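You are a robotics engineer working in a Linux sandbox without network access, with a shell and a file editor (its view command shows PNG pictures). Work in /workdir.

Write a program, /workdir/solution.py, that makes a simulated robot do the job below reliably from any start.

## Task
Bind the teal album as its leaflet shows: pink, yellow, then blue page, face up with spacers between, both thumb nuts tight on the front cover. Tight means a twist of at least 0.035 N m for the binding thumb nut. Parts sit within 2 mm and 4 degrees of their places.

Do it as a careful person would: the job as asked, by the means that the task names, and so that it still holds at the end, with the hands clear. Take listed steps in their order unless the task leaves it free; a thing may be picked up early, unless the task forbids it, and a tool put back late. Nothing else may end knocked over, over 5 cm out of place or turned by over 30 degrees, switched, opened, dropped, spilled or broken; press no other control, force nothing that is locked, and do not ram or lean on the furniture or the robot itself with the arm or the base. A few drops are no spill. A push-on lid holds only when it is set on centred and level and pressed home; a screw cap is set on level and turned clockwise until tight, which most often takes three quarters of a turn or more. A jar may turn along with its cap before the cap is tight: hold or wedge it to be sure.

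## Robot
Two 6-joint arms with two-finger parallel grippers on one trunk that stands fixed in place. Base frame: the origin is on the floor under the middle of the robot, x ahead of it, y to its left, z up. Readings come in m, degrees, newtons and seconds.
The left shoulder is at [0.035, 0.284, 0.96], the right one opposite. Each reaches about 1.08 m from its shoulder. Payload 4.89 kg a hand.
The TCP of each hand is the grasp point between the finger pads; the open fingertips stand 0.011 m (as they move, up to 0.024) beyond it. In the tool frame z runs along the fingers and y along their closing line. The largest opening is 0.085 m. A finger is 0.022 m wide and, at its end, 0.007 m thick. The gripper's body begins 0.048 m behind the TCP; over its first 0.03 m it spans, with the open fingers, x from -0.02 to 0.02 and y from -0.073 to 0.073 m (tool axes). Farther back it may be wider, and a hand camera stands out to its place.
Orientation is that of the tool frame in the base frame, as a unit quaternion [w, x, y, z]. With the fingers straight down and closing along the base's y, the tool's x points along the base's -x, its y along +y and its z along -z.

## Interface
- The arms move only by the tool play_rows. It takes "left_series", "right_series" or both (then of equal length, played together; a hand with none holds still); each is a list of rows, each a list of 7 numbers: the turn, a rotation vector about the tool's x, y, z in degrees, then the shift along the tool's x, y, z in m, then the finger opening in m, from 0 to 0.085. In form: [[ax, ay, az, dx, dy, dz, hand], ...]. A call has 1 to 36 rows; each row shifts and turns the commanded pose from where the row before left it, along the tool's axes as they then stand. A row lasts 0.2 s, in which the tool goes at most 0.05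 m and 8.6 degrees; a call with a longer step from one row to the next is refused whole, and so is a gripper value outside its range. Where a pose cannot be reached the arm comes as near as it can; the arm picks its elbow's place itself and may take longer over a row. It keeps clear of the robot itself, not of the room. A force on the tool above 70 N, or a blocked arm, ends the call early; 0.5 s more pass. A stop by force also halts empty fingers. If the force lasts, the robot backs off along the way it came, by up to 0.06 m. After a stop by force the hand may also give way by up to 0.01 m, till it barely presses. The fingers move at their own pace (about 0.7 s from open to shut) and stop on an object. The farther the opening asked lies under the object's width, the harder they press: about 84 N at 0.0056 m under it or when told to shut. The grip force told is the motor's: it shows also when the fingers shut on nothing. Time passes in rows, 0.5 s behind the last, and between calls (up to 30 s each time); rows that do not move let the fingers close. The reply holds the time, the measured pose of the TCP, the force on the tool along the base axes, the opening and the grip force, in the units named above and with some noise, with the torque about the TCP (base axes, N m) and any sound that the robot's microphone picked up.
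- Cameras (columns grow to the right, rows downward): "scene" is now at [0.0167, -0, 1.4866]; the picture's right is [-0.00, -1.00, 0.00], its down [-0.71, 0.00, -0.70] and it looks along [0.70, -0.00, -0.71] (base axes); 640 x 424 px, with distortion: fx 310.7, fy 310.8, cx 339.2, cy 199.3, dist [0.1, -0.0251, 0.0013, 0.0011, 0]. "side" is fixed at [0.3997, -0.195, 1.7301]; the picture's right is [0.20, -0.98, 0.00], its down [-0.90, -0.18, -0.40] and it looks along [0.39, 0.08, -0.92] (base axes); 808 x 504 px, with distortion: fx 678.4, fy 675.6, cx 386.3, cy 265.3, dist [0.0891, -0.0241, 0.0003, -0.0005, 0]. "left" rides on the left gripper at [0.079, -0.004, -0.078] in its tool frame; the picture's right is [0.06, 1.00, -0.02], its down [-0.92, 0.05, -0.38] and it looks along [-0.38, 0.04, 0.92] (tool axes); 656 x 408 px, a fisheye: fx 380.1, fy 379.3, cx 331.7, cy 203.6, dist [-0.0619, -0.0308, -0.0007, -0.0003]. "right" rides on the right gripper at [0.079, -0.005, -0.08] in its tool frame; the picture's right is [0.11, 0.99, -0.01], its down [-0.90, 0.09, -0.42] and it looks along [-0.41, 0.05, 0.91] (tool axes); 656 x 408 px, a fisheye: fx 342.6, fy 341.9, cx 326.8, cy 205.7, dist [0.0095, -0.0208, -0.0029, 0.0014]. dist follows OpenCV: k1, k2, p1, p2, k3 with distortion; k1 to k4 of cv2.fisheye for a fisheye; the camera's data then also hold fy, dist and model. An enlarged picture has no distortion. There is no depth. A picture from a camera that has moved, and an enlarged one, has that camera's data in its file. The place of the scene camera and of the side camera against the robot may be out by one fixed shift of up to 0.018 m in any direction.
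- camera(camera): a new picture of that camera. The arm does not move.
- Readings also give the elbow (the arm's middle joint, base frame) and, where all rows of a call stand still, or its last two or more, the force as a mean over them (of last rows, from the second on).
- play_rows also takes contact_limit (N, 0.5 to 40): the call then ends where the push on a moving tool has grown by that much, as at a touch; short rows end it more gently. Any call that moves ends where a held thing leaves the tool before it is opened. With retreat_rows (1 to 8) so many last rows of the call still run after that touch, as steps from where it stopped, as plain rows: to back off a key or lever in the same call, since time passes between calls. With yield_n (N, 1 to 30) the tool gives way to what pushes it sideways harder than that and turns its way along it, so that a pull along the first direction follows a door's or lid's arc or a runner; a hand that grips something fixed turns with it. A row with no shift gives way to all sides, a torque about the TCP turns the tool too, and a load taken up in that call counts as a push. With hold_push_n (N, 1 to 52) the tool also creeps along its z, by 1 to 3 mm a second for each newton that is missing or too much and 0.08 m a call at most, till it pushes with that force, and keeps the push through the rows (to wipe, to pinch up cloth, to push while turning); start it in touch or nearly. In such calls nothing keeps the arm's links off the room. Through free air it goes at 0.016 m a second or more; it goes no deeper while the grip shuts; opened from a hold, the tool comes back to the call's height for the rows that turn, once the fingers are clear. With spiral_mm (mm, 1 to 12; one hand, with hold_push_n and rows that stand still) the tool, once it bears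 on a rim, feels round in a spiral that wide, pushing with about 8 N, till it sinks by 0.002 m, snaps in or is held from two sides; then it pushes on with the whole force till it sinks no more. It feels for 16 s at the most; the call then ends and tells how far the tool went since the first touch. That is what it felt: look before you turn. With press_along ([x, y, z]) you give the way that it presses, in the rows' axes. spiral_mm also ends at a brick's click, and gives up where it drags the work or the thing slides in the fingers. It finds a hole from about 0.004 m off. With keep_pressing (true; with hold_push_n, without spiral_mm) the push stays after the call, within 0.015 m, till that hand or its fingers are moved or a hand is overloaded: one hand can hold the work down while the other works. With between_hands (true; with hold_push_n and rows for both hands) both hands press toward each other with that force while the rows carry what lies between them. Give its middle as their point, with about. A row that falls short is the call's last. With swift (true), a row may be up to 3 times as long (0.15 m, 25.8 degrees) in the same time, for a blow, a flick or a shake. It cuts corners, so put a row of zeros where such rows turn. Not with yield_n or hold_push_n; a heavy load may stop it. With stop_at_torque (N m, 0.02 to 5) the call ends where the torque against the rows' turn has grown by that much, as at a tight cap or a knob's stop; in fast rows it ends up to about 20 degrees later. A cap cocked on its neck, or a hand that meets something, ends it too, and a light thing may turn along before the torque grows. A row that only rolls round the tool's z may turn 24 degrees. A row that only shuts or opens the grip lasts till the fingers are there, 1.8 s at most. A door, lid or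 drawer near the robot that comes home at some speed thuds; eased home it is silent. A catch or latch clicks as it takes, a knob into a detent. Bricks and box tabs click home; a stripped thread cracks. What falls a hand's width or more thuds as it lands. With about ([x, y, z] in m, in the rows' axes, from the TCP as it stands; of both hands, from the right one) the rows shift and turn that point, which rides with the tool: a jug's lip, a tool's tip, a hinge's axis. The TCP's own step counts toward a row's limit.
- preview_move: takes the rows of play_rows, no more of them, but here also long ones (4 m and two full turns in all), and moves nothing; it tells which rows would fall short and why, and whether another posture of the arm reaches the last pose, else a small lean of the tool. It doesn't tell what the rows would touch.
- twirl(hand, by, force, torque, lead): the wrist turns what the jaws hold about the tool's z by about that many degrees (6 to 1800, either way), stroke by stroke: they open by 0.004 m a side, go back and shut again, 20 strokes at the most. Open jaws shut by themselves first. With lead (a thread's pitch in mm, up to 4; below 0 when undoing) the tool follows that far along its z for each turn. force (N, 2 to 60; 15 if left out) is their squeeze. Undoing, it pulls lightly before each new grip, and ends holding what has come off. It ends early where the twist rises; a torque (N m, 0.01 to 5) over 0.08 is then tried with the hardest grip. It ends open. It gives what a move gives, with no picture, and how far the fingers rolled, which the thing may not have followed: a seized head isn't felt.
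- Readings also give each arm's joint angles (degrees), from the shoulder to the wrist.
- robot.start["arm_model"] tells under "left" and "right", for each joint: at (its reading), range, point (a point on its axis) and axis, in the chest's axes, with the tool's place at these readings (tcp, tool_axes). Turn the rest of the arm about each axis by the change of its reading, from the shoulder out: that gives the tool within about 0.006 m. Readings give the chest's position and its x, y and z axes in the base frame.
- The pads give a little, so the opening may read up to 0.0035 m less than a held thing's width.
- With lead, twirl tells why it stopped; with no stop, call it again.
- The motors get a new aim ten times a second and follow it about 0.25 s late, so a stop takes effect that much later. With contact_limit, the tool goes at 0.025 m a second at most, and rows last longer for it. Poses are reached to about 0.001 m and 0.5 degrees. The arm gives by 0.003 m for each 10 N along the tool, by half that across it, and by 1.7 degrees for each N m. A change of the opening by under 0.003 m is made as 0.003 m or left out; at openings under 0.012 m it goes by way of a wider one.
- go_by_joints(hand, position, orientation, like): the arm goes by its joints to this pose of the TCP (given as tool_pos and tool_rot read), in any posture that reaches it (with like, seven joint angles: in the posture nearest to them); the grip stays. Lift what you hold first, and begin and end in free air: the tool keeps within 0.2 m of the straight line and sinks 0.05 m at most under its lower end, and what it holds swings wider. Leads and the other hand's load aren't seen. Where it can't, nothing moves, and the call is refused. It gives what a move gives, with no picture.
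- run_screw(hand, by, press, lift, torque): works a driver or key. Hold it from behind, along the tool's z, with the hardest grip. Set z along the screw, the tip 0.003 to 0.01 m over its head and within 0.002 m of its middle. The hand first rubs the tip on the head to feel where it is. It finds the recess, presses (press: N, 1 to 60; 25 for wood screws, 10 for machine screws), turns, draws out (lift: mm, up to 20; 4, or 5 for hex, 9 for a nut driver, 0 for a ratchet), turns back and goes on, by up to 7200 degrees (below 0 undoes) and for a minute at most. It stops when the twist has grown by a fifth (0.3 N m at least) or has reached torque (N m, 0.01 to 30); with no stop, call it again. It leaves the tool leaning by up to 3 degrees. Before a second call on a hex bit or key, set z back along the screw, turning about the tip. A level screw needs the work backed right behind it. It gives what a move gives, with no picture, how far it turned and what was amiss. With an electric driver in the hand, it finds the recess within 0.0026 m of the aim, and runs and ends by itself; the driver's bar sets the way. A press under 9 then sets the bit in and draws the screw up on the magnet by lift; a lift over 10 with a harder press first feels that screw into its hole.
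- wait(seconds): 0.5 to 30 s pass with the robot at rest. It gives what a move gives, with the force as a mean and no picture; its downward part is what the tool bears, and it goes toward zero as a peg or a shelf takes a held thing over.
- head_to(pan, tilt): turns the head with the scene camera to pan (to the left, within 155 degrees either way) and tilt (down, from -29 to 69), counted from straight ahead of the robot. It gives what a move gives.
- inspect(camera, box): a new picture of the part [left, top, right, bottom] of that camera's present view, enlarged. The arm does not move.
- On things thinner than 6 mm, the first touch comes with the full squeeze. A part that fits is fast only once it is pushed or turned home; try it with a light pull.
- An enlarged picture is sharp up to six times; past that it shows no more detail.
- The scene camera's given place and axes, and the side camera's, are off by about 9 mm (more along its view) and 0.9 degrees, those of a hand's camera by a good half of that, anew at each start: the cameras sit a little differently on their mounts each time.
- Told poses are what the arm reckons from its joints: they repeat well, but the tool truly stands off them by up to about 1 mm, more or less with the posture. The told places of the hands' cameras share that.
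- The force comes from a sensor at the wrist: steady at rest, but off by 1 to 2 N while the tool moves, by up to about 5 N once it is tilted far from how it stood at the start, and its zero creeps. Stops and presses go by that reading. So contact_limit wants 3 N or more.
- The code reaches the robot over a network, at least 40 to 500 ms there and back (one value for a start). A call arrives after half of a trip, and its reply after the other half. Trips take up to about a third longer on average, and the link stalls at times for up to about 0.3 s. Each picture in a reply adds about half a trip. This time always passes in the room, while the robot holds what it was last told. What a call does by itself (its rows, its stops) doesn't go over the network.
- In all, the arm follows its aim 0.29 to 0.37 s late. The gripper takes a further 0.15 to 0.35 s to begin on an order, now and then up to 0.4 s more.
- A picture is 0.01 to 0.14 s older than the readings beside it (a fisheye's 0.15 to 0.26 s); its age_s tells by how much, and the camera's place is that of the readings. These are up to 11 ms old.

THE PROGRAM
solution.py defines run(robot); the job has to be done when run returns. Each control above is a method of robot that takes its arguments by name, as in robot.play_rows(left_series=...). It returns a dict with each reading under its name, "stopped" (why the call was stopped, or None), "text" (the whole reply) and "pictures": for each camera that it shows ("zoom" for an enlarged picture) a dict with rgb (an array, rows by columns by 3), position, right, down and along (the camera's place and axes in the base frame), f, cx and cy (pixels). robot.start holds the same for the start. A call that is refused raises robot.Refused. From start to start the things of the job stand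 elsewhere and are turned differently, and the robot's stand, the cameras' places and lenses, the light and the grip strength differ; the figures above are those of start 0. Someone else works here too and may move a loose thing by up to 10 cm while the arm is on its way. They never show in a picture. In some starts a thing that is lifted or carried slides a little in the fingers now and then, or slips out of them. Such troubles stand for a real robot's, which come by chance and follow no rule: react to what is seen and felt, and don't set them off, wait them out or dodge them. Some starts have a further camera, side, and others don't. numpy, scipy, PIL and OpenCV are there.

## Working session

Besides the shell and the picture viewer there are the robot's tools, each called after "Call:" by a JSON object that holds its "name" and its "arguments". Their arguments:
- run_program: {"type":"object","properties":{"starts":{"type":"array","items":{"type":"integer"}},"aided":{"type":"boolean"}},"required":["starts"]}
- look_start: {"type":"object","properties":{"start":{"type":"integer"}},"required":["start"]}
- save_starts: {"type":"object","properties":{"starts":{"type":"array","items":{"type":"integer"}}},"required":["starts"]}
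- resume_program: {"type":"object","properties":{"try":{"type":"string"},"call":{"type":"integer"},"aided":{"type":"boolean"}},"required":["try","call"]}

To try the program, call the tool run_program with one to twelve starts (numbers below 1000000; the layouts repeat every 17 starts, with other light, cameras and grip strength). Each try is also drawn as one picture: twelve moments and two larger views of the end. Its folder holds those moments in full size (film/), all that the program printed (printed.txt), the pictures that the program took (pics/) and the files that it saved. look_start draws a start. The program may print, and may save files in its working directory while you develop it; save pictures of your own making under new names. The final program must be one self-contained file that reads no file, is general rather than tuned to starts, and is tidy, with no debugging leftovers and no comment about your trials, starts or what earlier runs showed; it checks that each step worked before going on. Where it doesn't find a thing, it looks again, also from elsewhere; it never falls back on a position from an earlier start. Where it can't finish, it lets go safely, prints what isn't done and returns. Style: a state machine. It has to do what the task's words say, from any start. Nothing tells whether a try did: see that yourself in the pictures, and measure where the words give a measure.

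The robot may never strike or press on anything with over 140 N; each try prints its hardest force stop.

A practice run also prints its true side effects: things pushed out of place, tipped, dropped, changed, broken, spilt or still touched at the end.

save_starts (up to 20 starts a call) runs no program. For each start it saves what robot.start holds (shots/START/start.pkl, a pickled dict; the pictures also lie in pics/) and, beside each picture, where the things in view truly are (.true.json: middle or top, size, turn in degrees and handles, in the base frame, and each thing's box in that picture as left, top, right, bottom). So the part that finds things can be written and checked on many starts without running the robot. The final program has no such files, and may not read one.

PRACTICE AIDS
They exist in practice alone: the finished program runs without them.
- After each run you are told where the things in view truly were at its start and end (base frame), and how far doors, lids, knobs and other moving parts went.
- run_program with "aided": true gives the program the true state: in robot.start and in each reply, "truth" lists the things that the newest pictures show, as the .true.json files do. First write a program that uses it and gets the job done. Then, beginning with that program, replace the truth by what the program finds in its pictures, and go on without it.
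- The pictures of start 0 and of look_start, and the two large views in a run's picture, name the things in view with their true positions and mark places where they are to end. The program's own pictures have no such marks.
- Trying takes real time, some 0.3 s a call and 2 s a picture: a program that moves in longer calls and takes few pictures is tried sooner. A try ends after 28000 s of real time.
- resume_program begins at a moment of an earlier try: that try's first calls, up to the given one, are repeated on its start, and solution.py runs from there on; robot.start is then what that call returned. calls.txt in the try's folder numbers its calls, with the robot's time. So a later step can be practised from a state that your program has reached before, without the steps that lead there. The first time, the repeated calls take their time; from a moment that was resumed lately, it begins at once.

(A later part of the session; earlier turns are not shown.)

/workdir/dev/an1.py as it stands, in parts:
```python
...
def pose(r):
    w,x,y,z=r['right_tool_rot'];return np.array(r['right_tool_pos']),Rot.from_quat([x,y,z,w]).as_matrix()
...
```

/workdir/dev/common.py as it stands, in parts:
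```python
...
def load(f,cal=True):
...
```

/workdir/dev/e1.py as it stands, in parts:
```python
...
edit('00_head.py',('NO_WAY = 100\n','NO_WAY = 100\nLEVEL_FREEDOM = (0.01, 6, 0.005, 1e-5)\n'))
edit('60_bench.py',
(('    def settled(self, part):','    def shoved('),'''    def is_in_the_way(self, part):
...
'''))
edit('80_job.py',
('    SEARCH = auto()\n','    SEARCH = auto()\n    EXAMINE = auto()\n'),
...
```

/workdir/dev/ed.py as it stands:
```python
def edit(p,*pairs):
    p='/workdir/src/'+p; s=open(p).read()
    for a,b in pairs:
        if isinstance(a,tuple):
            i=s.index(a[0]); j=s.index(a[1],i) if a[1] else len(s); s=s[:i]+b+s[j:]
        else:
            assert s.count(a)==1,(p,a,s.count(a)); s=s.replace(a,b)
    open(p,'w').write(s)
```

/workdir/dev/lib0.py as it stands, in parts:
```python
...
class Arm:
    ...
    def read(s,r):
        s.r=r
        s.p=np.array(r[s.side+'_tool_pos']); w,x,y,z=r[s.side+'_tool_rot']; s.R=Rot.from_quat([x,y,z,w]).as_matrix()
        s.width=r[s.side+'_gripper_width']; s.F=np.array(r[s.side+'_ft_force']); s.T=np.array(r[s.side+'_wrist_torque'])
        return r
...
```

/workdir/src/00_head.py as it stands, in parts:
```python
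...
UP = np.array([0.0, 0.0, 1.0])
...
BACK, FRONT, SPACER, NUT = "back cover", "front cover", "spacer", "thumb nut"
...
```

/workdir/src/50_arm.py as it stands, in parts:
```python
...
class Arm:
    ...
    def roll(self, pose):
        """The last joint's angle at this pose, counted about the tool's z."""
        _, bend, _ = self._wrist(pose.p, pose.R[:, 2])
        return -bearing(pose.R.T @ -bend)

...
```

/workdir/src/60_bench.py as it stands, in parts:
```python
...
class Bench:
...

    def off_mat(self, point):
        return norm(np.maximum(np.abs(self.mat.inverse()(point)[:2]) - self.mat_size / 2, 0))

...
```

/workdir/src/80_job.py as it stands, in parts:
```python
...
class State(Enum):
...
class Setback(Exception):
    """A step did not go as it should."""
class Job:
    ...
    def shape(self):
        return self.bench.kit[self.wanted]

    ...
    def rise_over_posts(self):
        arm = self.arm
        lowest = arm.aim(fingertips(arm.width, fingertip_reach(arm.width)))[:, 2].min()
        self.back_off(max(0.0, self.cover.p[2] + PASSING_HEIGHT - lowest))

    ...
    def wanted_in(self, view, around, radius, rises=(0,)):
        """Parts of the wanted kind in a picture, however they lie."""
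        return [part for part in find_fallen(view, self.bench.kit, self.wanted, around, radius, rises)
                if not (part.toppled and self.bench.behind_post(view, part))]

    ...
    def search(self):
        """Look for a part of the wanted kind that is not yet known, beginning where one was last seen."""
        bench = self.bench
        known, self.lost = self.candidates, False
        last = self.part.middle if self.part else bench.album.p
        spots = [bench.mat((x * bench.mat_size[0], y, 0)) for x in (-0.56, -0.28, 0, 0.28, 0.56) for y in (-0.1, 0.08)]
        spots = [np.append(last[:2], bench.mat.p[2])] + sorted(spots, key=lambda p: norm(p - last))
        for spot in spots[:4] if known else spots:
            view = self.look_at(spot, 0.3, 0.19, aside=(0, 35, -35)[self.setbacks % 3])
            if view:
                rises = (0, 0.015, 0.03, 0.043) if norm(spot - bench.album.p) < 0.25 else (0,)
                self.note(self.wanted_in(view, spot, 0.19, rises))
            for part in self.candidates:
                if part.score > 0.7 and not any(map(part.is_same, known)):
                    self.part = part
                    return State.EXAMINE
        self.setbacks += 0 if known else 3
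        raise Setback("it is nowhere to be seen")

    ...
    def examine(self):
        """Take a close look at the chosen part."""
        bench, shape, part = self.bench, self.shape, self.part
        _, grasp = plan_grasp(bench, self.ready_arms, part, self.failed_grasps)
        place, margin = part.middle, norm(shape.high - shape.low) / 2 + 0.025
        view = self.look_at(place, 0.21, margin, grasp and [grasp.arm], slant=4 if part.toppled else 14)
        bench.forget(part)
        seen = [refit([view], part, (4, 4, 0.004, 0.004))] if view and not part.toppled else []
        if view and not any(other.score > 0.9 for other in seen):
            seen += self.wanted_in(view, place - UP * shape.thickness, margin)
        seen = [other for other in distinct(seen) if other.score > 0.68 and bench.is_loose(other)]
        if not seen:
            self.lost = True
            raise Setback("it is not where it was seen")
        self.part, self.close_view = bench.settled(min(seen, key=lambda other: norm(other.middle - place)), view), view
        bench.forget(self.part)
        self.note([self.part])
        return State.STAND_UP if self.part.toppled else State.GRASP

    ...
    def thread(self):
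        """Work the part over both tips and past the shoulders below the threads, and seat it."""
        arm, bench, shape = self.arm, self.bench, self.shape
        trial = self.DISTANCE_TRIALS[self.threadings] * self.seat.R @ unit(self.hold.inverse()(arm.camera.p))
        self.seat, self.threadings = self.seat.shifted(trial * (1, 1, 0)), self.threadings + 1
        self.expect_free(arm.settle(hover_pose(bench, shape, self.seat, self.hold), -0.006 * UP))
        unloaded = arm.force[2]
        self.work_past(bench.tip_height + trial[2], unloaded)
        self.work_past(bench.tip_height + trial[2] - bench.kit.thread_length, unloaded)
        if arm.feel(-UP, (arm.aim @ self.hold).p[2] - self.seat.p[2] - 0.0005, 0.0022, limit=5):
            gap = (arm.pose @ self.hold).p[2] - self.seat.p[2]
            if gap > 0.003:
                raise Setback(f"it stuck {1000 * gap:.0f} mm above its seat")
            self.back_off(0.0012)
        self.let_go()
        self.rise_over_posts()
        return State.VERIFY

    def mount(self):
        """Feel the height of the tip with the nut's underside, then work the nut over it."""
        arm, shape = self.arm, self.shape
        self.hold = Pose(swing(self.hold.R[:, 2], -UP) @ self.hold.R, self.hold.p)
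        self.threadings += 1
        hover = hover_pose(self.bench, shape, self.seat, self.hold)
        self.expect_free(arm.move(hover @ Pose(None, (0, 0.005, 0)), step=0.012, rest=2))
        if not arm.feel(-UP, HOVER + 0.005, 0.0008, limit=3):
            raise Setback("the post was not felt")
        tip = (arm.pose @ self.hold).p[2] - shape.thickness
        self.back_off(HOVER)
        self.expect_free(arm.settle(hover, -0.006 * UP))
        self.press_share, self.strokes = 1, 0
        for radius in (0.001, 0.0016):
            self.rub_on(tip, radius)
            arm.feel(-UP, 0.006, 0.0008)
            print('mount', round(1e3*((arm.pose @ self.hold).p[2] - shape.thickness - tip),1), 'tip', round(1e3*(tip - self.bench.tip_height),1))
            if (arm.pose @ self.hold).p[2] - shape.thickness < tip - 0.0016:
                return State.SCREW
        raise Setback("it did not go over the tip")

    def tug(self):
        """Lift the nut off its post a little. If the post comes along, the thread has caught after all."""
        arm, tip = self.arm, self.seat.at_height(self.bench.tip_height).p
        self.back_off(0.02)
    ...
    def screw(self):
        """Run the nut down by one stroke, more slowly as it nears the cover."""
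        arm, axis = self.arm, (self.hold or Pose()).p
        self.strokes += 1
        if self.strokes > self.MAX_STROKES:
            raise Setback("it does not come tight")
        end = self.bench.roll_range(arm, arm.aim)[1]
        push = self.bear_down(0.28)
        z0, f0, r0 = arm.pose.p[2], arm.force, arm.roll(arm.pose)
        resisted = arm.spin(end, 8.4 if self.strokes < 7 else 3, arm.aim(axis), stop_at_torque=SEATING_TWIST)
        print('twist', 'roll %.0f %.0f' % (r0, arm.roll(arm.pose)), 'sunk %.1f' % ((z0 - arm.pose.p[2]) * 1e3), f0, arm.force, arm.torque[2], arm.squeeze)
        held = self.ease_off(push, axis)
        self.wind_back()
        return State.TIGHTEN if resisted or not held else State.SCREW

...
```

View /workdir/dev/m.png

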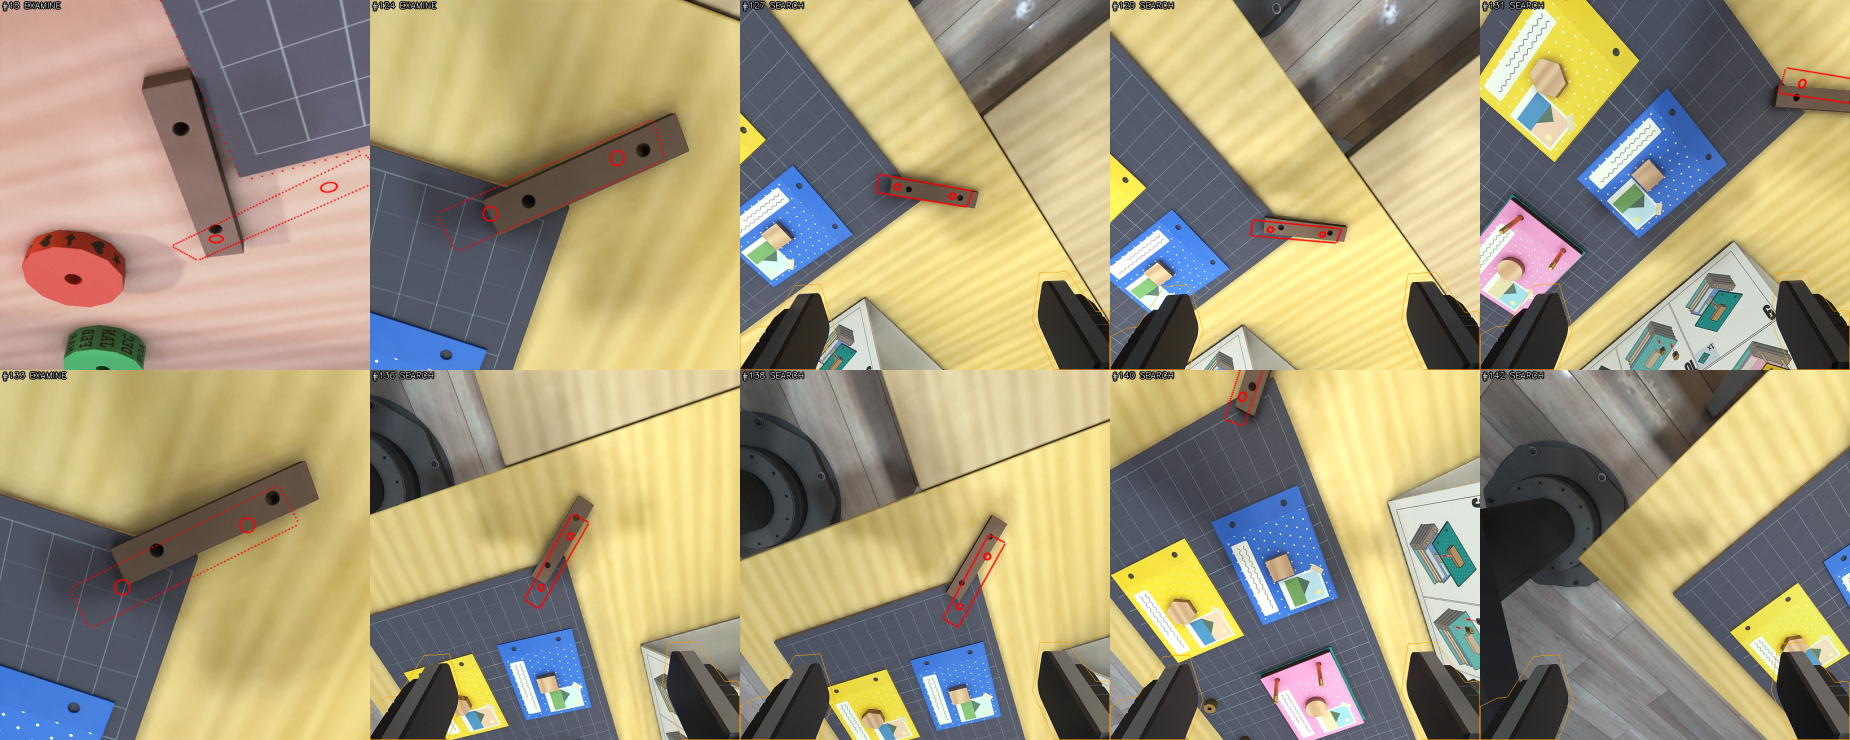

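```bash
cd /workdir; cat src/30_detect.py src/35_calib.py
```

```text
# ---------------------------------------------------------------- finding parts

def edge_field(plan):
    """Strength (0 to 1) and doubled direction of the colour edges in a plan, thin light lines left out."""
    size = 2 * int(0.0014 / plan.step) + 1
    colours = cv2.morphologyEx(plan.rgb, cv2.MORPH_OPEN, np.ones((size, size), np.uint8))
    colours = cv2.GaussianBlur(np.sqrt(colours + 8), (0, 0), 0.7)
    dx, dy = (cv2.Sobel(colours, cv2.CV_32F, *order) / 8 for order in ((1, 0), (0, 1)))
    doubled = np.dstack([(dx * dx - dy * dy).sum(-1), (2 * dx * dy).sum(-1)])
    power = np.maximum(norm(doubled), 1e-9)
    strength = np.clip((np.sqrt(power) - 0.12) / 0.25, 0, 1) * ndimage.binary_erosion(plan.clear, iterations=3)
    return (doubled * (strength / power)[..., None]).astype(np.float32)


def find_rectangles(plan, sizes, least):
    """Rectangles of these (length, width) sizes in a plan, as (score, size, level frame), best first."""
    field = edge_field(plan)
    side = int(2 * norm(plan.half)) + 1
    found = []
    for angle in np.arange(0, 90, 2.5):
        warp = cv2.getRotationMatrix2D(plan.half.astype(float).tolist(), angle, 1)
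        warp[:, 2] += side // 2 - plan.half
        along = cv2.warpAffine(field @ level(2 * angle)[:2].astype(np.float32), warp, (side, side))
        upright = cv2.dilate(np.maximum(along, 0) ** 2, np.ones((1, 3), np.uint8))
        lying = cv2.dilate(np.minimum(along, 0) ** 2, np.ones((3, 1), np.uint8))
        for size, quarter in itertools.product(sizes, (0, 1)):
            a, b = np.round(np.roll(size, quarter) / plan.step / 2).astype(int)
            ends, flanks = cv2.blur(upright, (3, 2 * b + 1)), cv2.blur(lying, (2 * a + 1, 3))
            sides = [np.roll(ends, a, 1), np.roll(ends, -a, 1), np.roll(flanks, b, 0), np.roll(flanks, -b, 0)]
            score = sum(sides) / 4
            if score.max() < least:
                continue
            peaks = np.argwhere((score > least) & (score == cv2.dilate(score, np.ones((15, 15), np.uint8))))
            for row, column in peaks:
                place = plan.points(cv2.invertAffineTransform(warp) @ (column, row, 1))
                found.append((score[row, column], size, Pose(plan.frame.R @ turn(UP, angle + 90 * quarter), place)))
    best = []
    for entry in sorted(found, key=lambda f: -f[0]):
        if all(norm(entry[2].p - other[2].p) > 0.012 for other in best):
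            best.append(entry)
    return best


def face_colour(view, pose):
    """The colour of a part's face between its holes, freed of the camera's colour cast."""
    spots = np.array([[(x, y, 0) for x in (-0.003, 0, 0.003)] for y in np.linspace(-0.04, 0.04, 17)])
    colours, seen = view.sample(pose(spots))
    return np.median(colours[seen], 0) / view.cast if seen.any() else np.zeros(3)


def sheet_kind(colour):
    """Which sheet has this colour. Both covers answer FRONT."""
    hue, saturation, value = colorsys.rgb_to_hsv(*colour)
    for kind, (low, high) in HUES.items():
        if low <= 360 * hue < high and saturation > 0.25:
            return kind
    return PINK if value > 110 and colour[0] + colour[2] > 1.95 * colour[1] else None


def is_brown(colour):
    red, green, blue = colour
    return red > 1.05 * blue and red > green > 0.9 * blue and green < 170


def part_support(views, shape, pose):
    """How well outline and holes are borne out by the views: 0 to 1."""
    scores = []
    for edges in (shape.outline, sum(shape.rims[1:], shape.rims[0])):
        support, seen = np.array([edge_support(view, edges, pose) for view in views]).T
        scores.append((support * seen).sum() / max(seen.sum(), 0.3 * len(views)))
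    return float(np.sqrt(np.prod(scores)))


def distinct(parts):
    """The best part of each group that lies at one place."""
    kept = []
    for part in sorted(parts, key=lambda p: -p.score):
        if not any(map(part.is_same, kept)):
            kept.append(part)
    return kept


def sheet_outlines(view, kit, around, radius):
    """Kind and pose, either way round, of whatever has a sheet's outline and colour."""
    plan = Plan(view, Pose(None, around), radius, 0.001)
    size = (kit[FRONT].high - kit[FRONT].low + kit[PINK].high - kit[PINK].low) / 2
    for _, _, frame in find_rectangles(plan, [size], 0.55)[:10]:
        for centred in (frame, frame @ HALF_TURN):
            kind = sheet_kind(face_colour(view, centred @ Pose(None, -kit[PINK].middle)))
            if kind:
                shape = kit[kind]
                pose = fit_edges([view], shape.outline, centred @ Pose(None, -shape.middle), (2, 3, 0.003, 0.004))
                if edge_support(view, shape.outline, pose)[0] > 0.5:
                    yield kind, pose


def leaning_outlines(view, shape):
    """Kind and pose, at any height and lean, of whatever is a four-cornered patch of this sheet's colour."""
    colours = cv2.medianBlur((view.rgb / view.cast).astype(np.float32), 5)
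    hue, saturation, _ = cv2.split(cv2.cvtColor(colours, cv2.COLOR_RGB2HSV))
    corners = shape.corners[[1, 3, 7, 5]]
    low, high = HUES[shape.kind]
    for least in (0.12, 0.25, 0.4, 0.55):
        patches = ndimage.binary_fill_holes((low <= hue) & (hue < high) & (saturation > least))
        for contour in blobs(ndimage.binary_opening(patches, iterations=4), 3000):
            hull = cv2.convexHull(contour)
            quad = cv2.approxPolyDP(hull, 0.03 * cv2.arcLength(hull, True), True)[:, 0]
            for first in range(4) if len(quad) == 4 else ():
                seen = (np.roll(quad, first, 0) - view.centre) / view.focal
                _, spins, shifts, errors = cv2.solvePnPGeneric(corners, seen, np.eye(3), None, flags=cv2.SOLVEPNP_IPPE)
                for spin, shift, error in zip(spins, shifts, errors):
                    pose = view.pose @ Pose.from_vector(np.append(spin, shift))
                    if error < 0.015 and pose.tilt < 70:
                        yield shape.kind, fit_edges([view], shape.outline, pose, (10, 3, 0.01, 0.015), (0.005, 0.003, 0.001))


def confirmed_sheets(view, kit, outlines):
    """Those of the outlines that have the holes of a page, or the holes and the plate of the front cover."""
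    parts = []
    for kind, pose in outlines:
        part = Part(kit[kind], pose, part_support([view], kit[kind], pose))
        if part.score > 0.6 and (kind != FRONT or edge_support(view, part.shape.knob, pose)[0] > 0.4):
            parts.append(part)
    return distinct(parts)


def find_sheets(view, kit, around, radius):
    """Pages and front covers that lie at about the height of `around`."""
    return confirmed_sheets(view, kit, sheet_outlines(view, kit, around, radius))


def disc_contrast(plan, radius, hole=False):
    """For each pixel, by how much a disc there is lighter (a hole: darker) than its rim, nearly all round."""
    grey = cv2.GaussianBlur(np.sqrt(plan.rgb.mean(-1) + 8), (0, 0), 1.0)
    pad = int(radius / plan.step) + 5
    padded = cv2.copyMakeBorder(grey, pad, pad, pad, pad, cv2.BORDER_REPLICATE)

    def at(angle, distance):
        x, y = pad + np.round(level(angle)[:2] * distance).astype(int)
        return padded[y:y + grey.shape[0], x:x + grey.shape[1]]

    steps = np.array([at(a, radius / plan.step - 2.5) - at(a, radius / plan.step + 2.5) for a in range(0, 360, 20)])
    return -steps if hole else steps


def best_spots(plan, score, least, count):
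    """The places of a score's highest peaks."""
    score = np.where(plan.clear, cv2.GaussianBlur(score, (0, 0), 0.8), 0).astype(np.float32)
    for _ in range(count):
        _, best, _, pixel = cv2.minMaxLoc(score)
        if best < least:
            return
        near = cv2.getRectSubPix(score, (3, 3), pixel)
        (left, right), (above, below) = near[1, ::2], near[::2, 1]
        nudge = np.array([right - left, below - above]) / (4 * best - 2 * np.array([left + right, above + below]) + 1e-6)
        cv2.circle(score, pixel, 9, 0, -1)
        yield plan.points(pixel + nudge)


def bar_guesses(view, kit, around, radius):
    """Level poses of whatever has about a spacer's outline."""
    plan = Plan(view, Pose(None, around), radius, 0.001)
    sizes = [np.array([94, width]) * kit.mm for width in (14, 18, 22)]
    return [frame @ Pose(turn(UP, 90)) for _, _, frame in find_rectangles(plan, sizes, 0.62)[:25]]


def hole_pair_guesses(view, kit, around, radius):
    """Poses of spacers that would explain two dark spots."""
    plan = Plan(view, Pose(None, around), radius, 0.0007)
    darkness = np.clip(disc_contrast(plan, 0.85 * kit[SPACER].hole_radius, hole=True), -1, 1.5).mean(0)
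    guesses = []
    for a, b in itertools.combinations(best_spots(plan, darkness, 0.8, 60), 2):
        excess = norm(b - a) - kit.pitch
        if abs(excess) < 0.25 * kit.pitch:
            sights = np.array([(hole - view.pose.p) / (hole - view.pose.p)[2] for hole in (a, b)])
            effect = sights @ unit(b - a) * (-1, 1)
            rises = -excess * effect / (effect @ effect + 0.002)
            if np.abs(rises).max() < 0.015:
                a, b = np.array([a, b]) + rises[:, None] * sights
                across = unit(np.cross(b - a, UP))
                guesses.append(Pose(np.column_stack([across, unit(b - a), np.cross(across, unit(b - a))]), (a + b) / 2))
    return guesses


def fit_spacer(view, kit, guess):
    """The spacer at about `guess`; it may lean on something."""
    shape, best = kit[SPACER], None
    for aside, roll in itertools.product((0, -0.004, 0.004), (0, -22, 22)):
        start = guess @ Pose(turn((0, 1, 0), roll), (aside, 0, 0))
        pose = fit_edges([view], shape.edges, start, (8, 3, 0.004, 0.004), (0.003, 0.002, 0.001, 0.0006))
        part = Part(shape, pose, part_support([view], shape, pose))
        if best is None or part.score > best.score + 0.02:
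            best = part
        if best.score > 0.9:
            break
    return best


def find_spacers(view, kit, around, radius):
    """Brown bars with two holes. Those with a low score want a closer look."""
    parts = []
    for guess in hole_pair_guesses(view, kit, around, radius) + bar_guesses(view, kit, around, radius):
        colours, _ = view.sample(guess([[(0, y, 0) for y in np.linspace(-0.018, 0.018, 12)]]))
        plain = np.ptp(colours.mean(-1)) < 0.5 * colours.mean()
        known = any(part.score > 0.9 and norm(part.middle - guess.p) < 0.012 for part in parts)
        if plain and not known and is_brown(face_colour(view, guess)):
            parts.append(fit_spacer(view, kit, guess))
    return distinct(part for part in parts if part.score > 0.6)


def find_nuts(view, kit, around, radius):
    """Upright thumb nuts whose tops are at about the height of `around`."""
    shape = kit[NUT]
    plan = Plan(view, Pose(None, around), radius, 0.0005)
    hole = np.clip(disc_contrast(plan, shape.hole_radius, hole=True), 0, 2).mean(0) / 2
    rim = np.clip(np.abs(disc_contrast(plan, shape.high[0])), 0, 1).mean(0)
    parts = []
    for place in best_spots(plan, hole * rim, 0.35, 12):
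        pose = fit_edges([view], shape.edges, Pose(None, place), (0.1, 0.1, 0.002, 0.003), (0.0015, 0.001))
        colours, _ = view.sample(pose([Edges.circle(np.zeros(3), 5 * kit.mm).points]))
        red, green, blue = np.median(colours[0], 0) / view.cast
        plain = np.ptp(np.percentile(colours.mean(-1), (10, 90))) < 0.3 * colours.mean()
        part = Part(shape, pose, part_support([view], shape, pose))
        if plain and min(red, green) > 0.85 * blue and part.score > 0.75:
            parts.append(part)
    return distinct(parts)


def silhouette(view, points, centre):
    """The outline that a convex body shows from this camera, drawn round `centre` on that level."""
    flat = view.pose.p + (points - view.pose.p) * (centre - view.pose.p)[2] / (points - view.pose.p)[:, 2:] - centre
    hull = flat[ConvexHull(flat[:, :2]).vertices]
    loop = np.vstack([hull, hull[:1]])
    length = np.append(0, np.cumsum(norm(np.diff(loop, axis=0))))
    points = np.column_stack([np.interp(np.linspace(0, length[-1], 56, endpoint=False), length, c) for c in loop.T])
    return Edges(points, unit(np.cross(np.roll(points, -1, 0) - np.roll(points, 1, 0), UP)))


def tip_outline(view, kit, tip):
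    """The outline of a post's end, drawn round the tip."""
    rings = [Edges.circle(tip - depth * kit.mm * UP, radius * kit.mm).points
             for depth, radius in ((0, 1.52), (1.5, 2.52), (8.5, 2.52))]
    outline = silhouette(view, np.vstack(rings), tip)
    free = outline.normals @ level(bearing(view.pose.p - tip)) < 0.3
    return Edges(outline.points[free], outline.normals[free])


def is_brass(colours):
    red, green, blue = np.moveaxis(colours, -1, 0)
    return (red > 1.3 * blue) & (green > 1.15 * blue) & (red > 0.85 * green)


def edge_match(plan, edges):
    """For each pixel, how strongly (0 to 1) the colour changes across these edges when drawn round it."""
    colours = cv2.GaussianBlur(np.sqrt(plan.rgb + 8), (0, 0), 1.2)
    dx, dy = (cv2.Sobel(colours, cv2.CV_32F, *order) / 8 for order in ((1, 0), (0, 1)))
    total = 0
    for (x, y, _), (nx, ny, _) in zip(edges.points / plan.step, edges.normals):
        across, along = norm(dx * nx + dy * ny), norm(dx * ny - dy * nx)
        strength = np.maximum(across - along, 0) / (across + 0.12) * plan.clear
        total = total + cv2.warpAffine(strength, np.array([[1, 0, -x], [0, 1, -y]]), strength.shape[::-1])
    return total / len(edges.points)


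def find_tip(view, kit, near, radius):
    """The end of a brass post within `radius` of `near`, at that height, as (score, point) candidates."""
    plan = Plan(view, Pose(None, near), radius + 0.007, 0.00012)
    outline = tip_outline(view, kit, near)
    score = edge_match(plan, outline) + 0.5 * edge_match(plan, Edges.circle(np.zeros(3), kit.tip_radius))
    tips = []
    for place in best_spots(plan, score, 0.68, 3):
        column, row = np.round(plan.pixels(place)).astype(int)
        if is_brass(view.sample([place + 0.75 * outline.points])[0] / view.cast).mean() > 0.5:
            tips.append((score[row, column], place))
    return tips


def find_posts(view, kit, album, radius=0.007):
    """The album's frame as the tips of both posts show it, or None. Their spacing gives their distance."""
    pairs = [(a[0] + b[0], a[1], b[1])
             for a, b in itertools.product(*(find_tip(view, kit, tip, radius) for tip in album(kit.tips)))
             if abs(norm(b[1] - a[1]) - kit.pitch) < 0.0012]
    if not pairs:
        return None
    _, a, b = max(pairs, key=lambda pair: pair[0])
    between = view.pose.p + ((a + b) / 2 - view.pose.p) * kit.pitch / norm(b - a)
    return Pose(turn(UP, bearing(b - a) - 90), between - kit.post_height * UP)


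def fit_toppled_nut(view, shape, near):
    """The nut on its side, with its centre at the height of `near`, whose outline fits best there."""
    rim = shape.outline.points
    body = np.vstack([rim + UP * shape.thickness / 2, rim - UP * shape.thickness / 2])
    plan = Plan(view, Pose(None, near), 0.02, 0.0005)
    turns = [turn(UP, heading) @ turn((0, 1, 0), 90) for heading in range(0, 180, 6)]
    outlines = [silhouette(view, Pose(R, near)(body), near) for R in turns]
    scores = [edge_match(plan, outline) for outline in outlines]
    best = int(np.argmax([score.max() for score in scores]))
    centre, outline = next(best_spots(plan, scores[best], 0, 1)), outlines[best]
    support = edge_support(view, outline, Pose(None, centre), 0.001, share=0.6)[0]
    brass = is_brass(view.sample([centre + 0.7 * outline.points])[0] / view.cast).mean()
    return Part(shape, Pose(turns[best], centre) @ Pose(None, UP * shape.thickness / 2), np.sqrt(support * brass))


def find_toppled_nuts(view, kit, around, radius):
    """Brass patches of a nut's size that have the outline of one on its side."""
    shape = kit[NUT]
    plan = Plan(view, Pose(None, around + UP * shape.high[0]), radius, 0.001)
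    colours = plan.rgb / view.cast
    golden = is_brass(colours) * (colours[..., 1] - colours[..., 2]) / (colours[..., 1] + 10)
    score = cv2.GaussianBlur(golden, (0, 0), 3) - cv2.medianBlur((255 * golden).astype(np.uint8), 31) / 255
    nuts = [fit_toppled_nut(view, shape, place) for place in best_spots(plan, score, 0.25, 3)]
    return distinct(nut for nut in nuts if nut.score > 0.7)


def album_guesses(view, stack, radius):
    """Frames at which the album may stand, going by the outline, knob and colour of its top sheet."""
    top = [part for part in stack if part.kind != SPACER][-1]
    shape = top.shape
    plan = Plan(view, Pose(None, top.middle), radius, 0.001)
    for _, _, frame in find_rectangles(plan, [shape.high - shape.low], 0.45)[:8]:
        for centred in sorted((frame, frame @ HALF_TURN), key=top.pose.angle_to):
            pose = fit_edges([view], shape.outline, centred @ Pose(None, -shape.middle), LEVEL_FREEDOM).levelled()
            if (sheet_kind(face_colour(view, pose @ Pose(None, (0.016, 0, 0)))) == (FRONT if top.kind == BACK else top.kind)
                    and all(edge_support(view, edges, pose)[0] > 0.45 for edges in (shape.outline, shape.knob) if edges)):
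                yield pose.at_height(stack[0].pose.p[2])


def find_parts(view, kit, kinds, around, radius):
    """Parts of these kinds that rest at about the height of `around`."""
    parts = []
    for finder, group, height in ((find_sheets, {PINK, YELLOW, BLUE, FRONT}, 2.5), (find_spacers, {SPACER}, 6),
                                  (find_nuts, {NUT}, 11)):
        if group & set(kinds):
            parts += finder(view, kit, around + UP * height * kit.mm, radius)
    return [part for part in parts if part.kind in kinds]


def find_fallen(view, kit, kind, around, radius, rises=(0,)):
    """Parts of one kind, also if they lean on something or lie on their side, this far above `around`."""
    places = [around + UP * rise for rise in rises]
    parts = [part for place in places for part in find_parts(view, kit, [kind], place, radius)]
    if kit[kind].knob:
        parts += confirmed_sheets(view, kit, leaning_outlines(view, kit[kind]))
    if kind == NUT:
        parts += [nut for place in places for nut in find_toppled_nuts(view, kit, place, radius)
                  if all(angle_between(nut.middle - view.pose.p, part.middle - view.pose.p) > 3 for part in parts)]
    return distinct(part for part in parts if -0.015 < part.middle[2] - around[2] < 0.07)


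def refit(views, part, freedom, reaches=(0.004, 0.002, 0.001, 0.0006)):
    """A part's pose, adjusted to new pictures. Its score tells how well the last of them bears it out."""
    pose = fit_edges(views, part.shape.edges, part.pose, freedom, reaches)
    return Part(part.shape, pose, part_support(views[-1:], part.shape, pose))


def lies_at(view, part):
    """Whether the picture shows a part of this kind at this pose."""
    pose = fit_edges([view], part.shape.outline, part.pose, (1, 1, 0.001, 0.001), (0.002, 0.001))
    colour = face_colour(view, pose)
    return (norm(pose.p - part.pose.p) < 0.0025 and pose.angle_to(part.pose) < 4
            and edge_support(view, part.shape.outline, pose)[0] > 0.55
            and (is_brown(colour) if part.kind == SPACER else sheet_kind(colour) == part.kind))


def nut_gap(view, shape, seat):
    """How far a nut on the post stands above this seat, or None if there is none. Wants a slanting view."""
    guesses = [Part(shape, seat.shifted(UP * gap)) for gap in np.arange(0, 0.009, 0.002)]
    nut = max((refit([view], guess, (0.1, 0.1, 0.001, 0.002), (0.002, 0.001, 0.0005)) for guess in guesses),
              key=lambda part: part.score)
    sight = nut.pose.p - view.pose.p
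    on_post = view.pose.p + sight * ((seat.p - view.pose.p)[:2] @ sight[:2]) / (sight[:2] @ sight[:2])
    return on_post[2] - seat.p[2] if nut.score > 0.7 else None


# ---------------------------------------------------------------- hand camera calibration

def teal_mask(rgb):
    r, g, b = np.moveaxis(cv2.GaussianBlur(rgb, (0, 0), 0.8), -1, 0)
    return (g - r > 0.25 * g + 8) & (g - r > 0.56 * (b - r)) & (b - r > 0.55 * (g - r))


def blobs(mask, least_area):
    """Outer contours of a mask, largest first."""
    contours, _ = cv2.findContours(mask.astype(np.uint8), cv2.RETR_EXTERNAL, cv2.CHAIN_APPROX_NONE)
    contours = sorted(contours, key=cv2.contourArea, reverse=True)
    return [c[:, 0] for c in contours if cv2.contourArea(c) >= least_area]


def enclosing_rectangle(points):
    """The level frame (x along the longer side) and the size of the smallest rectangle round points."""
    (x, y), (a, b), angle = cv2.minAreaRect((points[:, :2] * 1000).astype(np.float32))
    frame = Pose(turn(UP, angle if a > b else angle + 90), (x / 1000, y / 1000, points[0, 2]))
    return frame, np.array([max(a, b), min(a, b)]) / 1000


def at_cover_size(view, frame, size):
    """A rectangle's frame, slid along the line of sight to where it has about a cover's size."""
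    return Pose(frame.R, view.pose.p + (frame.p - view.pose.p) * np.sqrt(COVER_AREA / size.prod()))


def find_mat(view):
    """Pixel outlines of the dark mat and of the teal cover nearest to its middle, or None."""
    rgb = cv2.medianBlur(view.rgb, 5) + 4
    light = rgb.mean(-1)
    depth = view.pose.p[2] - 1
    found = []
    for outline in blobs(teal_mask(view.rgb), 200):
        if view.rays(outline)[:, 2].max() > -0.2:
            continue
        cover, size = enclosing_rectangle(view.on_level(outline, depth))
        ring = view.project(cover(Edges.rectangle(-0.65 * size[0], 0.65 * size[0], 1.4 * size[1]).points))
        columns, rows = np.clip(np.round(ring), 0, view.size - 1).astype(int).T
        slate = np.median(rgb[rows, columns], 0)
        face, _ = view.sample(cover([Edges.circle(np.zeros(3), 0.4 * size[1]).points]))
        if not 1.1 < size[0] / size[1] < 1.6 or slate[1] > 0.8 * np.median(face[..., 1]):
            continue
        alike = (norm(rgb / light[..., None] - slate / slate.mean()) < 0.14) & (light < 1.35 * slate.mean())
        labels, _ = ndimage.label(ndimage.binary_opening(alike))
        mask = np.isin(labels, labels[rows, columns]) & (labels > 0)
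        if mask.any():
            hull = cv2.convexHull(np.argwhere(mask)[:, ::-1].astype(np.int32))[:, 0]
            mat, extent = enclosing_rectangle(view.on_level(hull, depth))
            if 4.2 < extent[0] / size[0] < 6.5 and 1.8 < extent[1] / size[1] < 3.8:
                found.append((norm(cover.p - mat.p), hull, outline))
    return min(found, key=lambda f: f[0])[1:] if found else None


def cover_dots(view, near):
    """The frame and size of the teal cover nearest to `near`, and the pixels of its white dots."""
    found = []
    for contour in blobs(teal_mask(view.rgb), (0.07 / view.pixel_size(near.p)) ** 2):
        frame, size = enclosing_rectangle(view.on_level(contour, near.p[2]))
        if contour.min() > 0 and np.all(contour.max(0) < view.size - 1) and 1.2 < size[0] / size[1] < 1.45:
            found.append((frame, size))
    if not found:
        return None
    frame, size = min(found, key=lambda f: norm(f[0].p - near.p))
    if frame.R[:, 0] @ near.R[:, 0] < 0:
        frame = frame @ HALF_TURN
    step = size[0] / 500
    plan = Plan(view, frame, size / 2 - 0.003, step)
    red = cv2.GaussianBlur(plan.rgb[..., 0], (0, 0), 1.0)
    bright = cv2.morphologyEx(red, cv2.MORPH_TOPHAT, np.ones((17, 17), np.uint8))
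    teal = teal_mask(plan.rgb)
    _, labels, stats, centres = cv2.connectedComponentsWithStats((bright > 0.4 * np.percentile(bright, 99.5)).astype(np.uint8))
    ring = 10 * np.array([level(a)[:2] for a in range(0, 360, 30)])
    dots = []
    for centre, (_, _, w, h, area) in zip(centres[1:], stats[1:]):
        around = np.round(centre + ring).astype(int)
        if (12 < area < 130 and abs(w - h) < 3 and around.min() >= 0 and np.all(around.max(0) <= 2 * plan.half)
                and teal[around[:, 1], around[:, 0]].all()):
            dots.append(centre)
    if len(dots) < 30:
        return None
    return frame, size, view.project(plan.points(dots))


def colour_cast(view, frame, size):
    """The tint that this camera gives to the slate-grey mat round a cover."""
    colours, seen = view.sample(frame([Edges.rectangle(-0.6 * size[0], 0.6 * size[0], 1.25 * size[1]).points]))
    tint = np.median(colours[seen] / (colours[seen].mean(-1, keepdims=True) + 1), 0) / MAT_TINT
    return tint / tint.mean()


def solve_camera_error(sightings):
    """How a hand camera truly sits on its bracket, from one cover's dots seen from several poses.

    Takes (view, frame, size, dot pixels) tuples. Returns the correction of the told camera pose,
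    the cover's height and how far the views disagree (m)."""
    marks, names = np.empty((0, 2)), []
    for view, frame, size, pixels in sightings:
        places = frame.inverse()(view.on_level(pixels, frame.p[2]))[:, :2] / size * (0.128, 0.097)
        gaps, name = cKDTree(marks).query(places)
        fresh = gaps > 0.003
        name[fresh] = len(marks) + np.arange(fresh.sum())
        marks = np.vstack([marks, places[fresh]])
        names.append(name)
    name = np.concatenate(names)
    counts = np.bincount(name)[:, None]
    rays = [view.rays(pixels) @ view.pose.R for view, _, _, pixels in sightings]
    middle = sightings[0][1].p

    def scatter(x, jitter):
        error, normal = Pose.from_vector(x[:6]), np.array([x[7], x[8], 1.0])
        hits = []
        for (view, *_), local, shake in zip(sightings, rays, jitter):
            camera = view.told @ Pose.from_vector(shake) @ error
            ways = local @ camera.R.T
            hits.append(camera.p + ways * ((middle + x[6] * UP - camera.p) @ normal / (ways @ normal))[:, None])
        hits = np.vstack(hits)[:, :2]
        means = np.column_stack([np.bincount(name, hits[:, k]) for k in (0, 1)]) / counts
        return hits - means[name]

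    spread = np.array([0.02] * 3 + [0.01] * 3 + [0.1, 0.002, 0.002])
    shake_spread = np.tile([0.0002] * 3 + [0.0001] * 3, len(sightings))
    still = np.zeros((len(sightings), 6))
    rough = least_squares(lambda x: np.r_[scatter(x * spread, still).ravel() / 0.0005, x], np.zeros(9)).x

    def misfit(x):
        gaps = scatter(x[:9] * spread, (x[9:] * shake_spread).reshape(-1, 6)).ravel() / 0.0001
        return np.r_[gaps / (1 + gaps ** 2) ** 0.25, x]

    x = least_squares(misfit, np.r_[rough, still.ravel()], max_nfev=25).x[:9] * spread
    gaps = norm(scatter(x, still))
    worst = max(np.median(part) for part in np.split(gaps, np.cumsum([len(n) for n in names])[:-1]))
    return Pose.from_vector(x[:6]), middle[2] + x[6], worst
```

```bash
cd /workdir/dev; python3 - <<'E'
from ed import edit
import re
edit('80_job.py',
("""            seen += self.wanted_in(view, place - UP * shape.thickness, margin)
""","""            rise = place[2] - shape.thickness - bench.mat.p[2]
            seen += self.wanted_in(view, bench.on_mat(place), margin, (rise, 0) if rise > 0.01 else (rise,))
"""),
("""[np.append(last[:2], bench.mat.p[2])] + sorted""","""[bench.on_mat(last)] + sorted"""),
("if gap > 0.003:\n                raise Setback(f\"it stuck","if gap > 0.005:\n                raise Setback(f\"it stuck"),
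("        z0, f0, r0 = arm.pose.p[2], arm.force, arm.roll(arm.pose)\n",""),
("""            return State.SCREW
        self.rise_over_posts()
        return State.VERIFY

    def locate""","""            return State.SCREW
        print(f"Thumb nut {self.bench.fitted.count(NUT) + 1} holds against {np.mean(twists[-3:]):.3f} N m or more.")
        self.rise_over_posts()
        return State.VERIFY

    def locate"""))
edit('60_bench.py',("""    def off_mat(self, point):
""","""    def on_mat(self, point):
        \"\"\"The point, brought to the mat's height.\"\"\"
        return np.append(point[:2], self.mat.p[2])

    def off_mat(self, point):
        \"\"\"How far a point lies outside the mat, seen from above.\"\"\"
"""))
s=open('../src/80_job.py').read()
s=re.sub(r"\n *print\('[a-z]+',.*","",s)
open('../src/80_job.py','w').write(s)
E
grep -n "print(" ../src/*.py; awk 'length>120 {print FILENAME": "FNR": "length}' ../src/*.py; python3 - <<'E'
import pickle,glob
s=pickle.load(open(sorted(glob.glob('/workdir/shots/*/start.pkl'))[0],'rb')); print(list(s)); print(s['text'][:300])
E
```

```text
../src/80_job.py:70:            print(f"{state.name}, {self.wanted}: {trouble}")
../src/80_job.py:174:        print("The mat with the album's parts is not in sight.")
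../src/80_job.py:573:        print(f"Thumb nut {self.bench.fitted.count(NUT) + 1} holds against {np.mean(twists[-3:]):.3f} N m or more.")
../src/80_job.py:651:        print("The album is bound and both thumb nuts are tight.")
../src/80_job.py:656:        print("Not done:", ", ".join(self.remaining) or "taking the hands clear")
../src/30_detect.py: 116: 125
../src/30_detect.py: 157: 121
../src/30_detect.py: 326: 124
../src/30_detect.py: 327: 122
../src/35_calib.py: 73: 127
../src/60_bench.py: 107: 122
../src/60_bench.py: 303: 124
../src/60_bench.py: 304: 122
../src/80_job.py: 276: 126
../src/80_job.py: 369: 128
['stopped', 'text', 'clock', 'left_tool_pos', 'left_tool_rot', 'left_ft_force', 'left_wrist_torque', 'left_gripper_width', 'left_grip_force', 'left_joint angles', 'left_elbow', 'right_tool_pos', 'right_tool_rot', 'right_ft_force', 'right_wrist_torque', 'right_gripper_width', 'right_grip_force', 'right_joint angles', 'right_elbow', 'chest position', 'chest axes', 'head pan, tilt', 'pictures', 'arm_model']
clock: 0.0
left_tool_pos: [0.6208, 0.1781, 1.0245]
left_tool_rot: [0.0, 0.001, 1.0, 0.0]
left_ft_force: [0.0, 0.0, 0.0]
left_wrist_torque: [0.0, 0.0, 0.0]
left_gripper_width: 0.0853
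left_grip_force: 0.0
left_joint angles: [10.7, 16.0, 0.0, 89.1, 105.1, 90.0, 10.5]
left_elbow: [0.1737, 0.391, 1.369]
```

```bash
cd /workdir; grep -h -A1 "> twists" runs/02[1-4]_*/notes.txt | grep -v "^--" | grep -v VERIFY | grep -v SCREW | cut -c1-150
```

```text
   > twists 0.002 [0.06 0.06 0.07 0.07 0.04 0.07 0.06]
   > twists -0.02 [0.05 0.05 0.07 0.06 0.06 0.05 0.07]
   > twists 0.03 [-0.04  0.   -0.01 -0.02 -0.01  0.    0.   -0.01 -0.01  0.03  0.01 -0.02
 -0.02 -0.02 -0.01 -0.01]
   > twists -0.002 [0.05 0.05 0.07 0.07 0.07]
   > twists 0.016 [0.03 0.05 0.04 0.14]
   > twists -0.01 [0.03 0.03 0.03 0.02 0.05 0.14 0.09]
   > twists 0.002 [0.11 0.07 0.15]
   > twists 0.0 [0.04 0.05 0.11 0.07]
   > twists -0.01 [0.03 0.02 0.04 0.16]
   > twists -0.042 [0.04 0.18]
   > twists -0.018 [ 0.01  0.01 -0.   -0.   -0.01  0.01 -0.01  0.01 -0.    0.01  0.01 -0.
 -0.01 -0.   -0.   -0.  ]
   > twists -0.018 [ 0.01 -0.01  0.02  0.02  0.02  0.01  0.02 -0.    0.02 -0.01 -0.    0.03
 -0.    0.02  0.02  0.01]
   > twists -0.004 [0.02 0.04 0.17]
   > twists -0.01 [ 0.01  0.    0.    0.    0.01  0.   -0.02  0.    0.01  0.    0.    0.01
  0.03  0.01  0.01  0.  ]
   > twists 0.024 [-0.   -0.02 -0.01 -0.02 -0.02 -0.01 -0.   -0.03 -0.02 -0.04 -0.01 -0.02
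 -0.02 -0.02 -0.04 -0.03]
   > twists -0.006 [ 0.02  0.02  0.01 -0.   -0.01  0.02  0.01  0.01 -0.   -0.    0.03 -0.
 -0.    0.01  0.01  0.01]
   > twists 0.022 [ 0.02  0.02 -0.01  0.01  0.05  0.19]
   > twists -0.018 [0.04 0.04 0.01 0.04 0.13 0.1 ]
   > twists -0.002 [ 0.    0.05  0.08  0.05  0.06  0.01 -0.04  0.    0.06  0.09  0.06]
   > twists -0.03 [0.06 0.04 0.05 0.21]
   > twists -0.012 [0.05 0.03 0.03 0.28]
   > twists 0.012 [0.25]
   > twists -0.014 [0.05 0.05 0.06 0.05 0.05 0.11]
   > twists -0.022 [0.05 0.04 0.15]
   > twists -0.028 [0.06 0.06 0.06 0.04 0.06 0.04 0.16]
   > twists 0.016 [0.05 0.17]
   > twists 0.04 [0.02 0.13 0.09]
   > twists 0.002 [0.21 0.16]
   > twists 0.02 [0.19 0.11]
   > twists -0.008 [0.02 0.04 0.05 0.04 0.04 0.04 0.03 0.03 0.02 0.1  0.07 0.13]
   > twists -0.006 [0.04 0.06 0.07 0.07 0.11]
   > twists 0.012 [0.05 0.08 0.06 0.26]
   > twists 0.014 [0.25]
   > twists 0.0 [ 0.01  0.    0.01  0.02  0.   -0.01  0.02  0.01 -0.01  0.    0.01  0.
 -0.01 -0.02  0.01  0.01]
   > twists -0.006 [0.19 0.1 ]
   > twists 0.024 [0.15 0.13]
   > twists 0.002 [0.05 0.05 0.07 0.07 0.06 0.06 0.06]
   > twists -0.008 [0.05 0.05 0.05 0.05 0.06 0.06 0.21]
   > twists -0.016 [0.03 0.25]
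   > twists -0.022 [0.05 0.24]
   > twists 0.004 [0.15 0.11]
   > twists 0.01 [0.12 0.1 ]
   > twists 0.0 [0.03 0.12 0.07]
   > twists -0.008 [0.06 0.09 0.08]
   > twists -0.004 [0.05 0.05 0.07 0.04 0.04 0.05 0.05 0.07]
   > twists 0.004 [0.07 0.07 0.07 0.1 ]
   > twists -0.012 [0.04 0.21]
   > twists -0.014 [0.03 0.03 0.18]
   > twists 0.016 [0.04 0.03 0.04 0.04 0.03 0.21]
   > twists 0.016 [0.03 0.11 0.09]
   > twists -0.006 [0.31]
   > twists -0.01 [0.05 0.05 0.03 0.13 0.1 ]
   > twists -0.038 [0.27]
   > twists -0.05 [0.15 0.06 0.17]
   > twists 0.014 [0.03 0.04 0.13 0.08]
   > twists 0.016 [0.15 0.11]
   > twists 0.04 [0.05 0.25]
   > twists 0.004 [0.16 0.1 ]
   > twists -0.004 [ 0.01  0.   -0.01 -0.01 -0.01 -0.01  0.   -0.02  0.    0.02 -0.02  0.01
  0.01 -0.01 -0.02 -0.01]
   > twists -0.002 [-0.01 -0.01  0.01  0.02  0.    0.01  0.01  0.    0.02  0.   -0.02  0.
  0.   -0.03  0.   -0.02]
   > twists -0.02 [0.05 0.1  0.05 0.08]
   > twists -0.032 [0.09 0.06 0.07]
   > twists -0.018 [0.06 0.07 0.14]
   > twists 0.01 [0.1  0.07 0.03 0.1  0.04 0.13]
```

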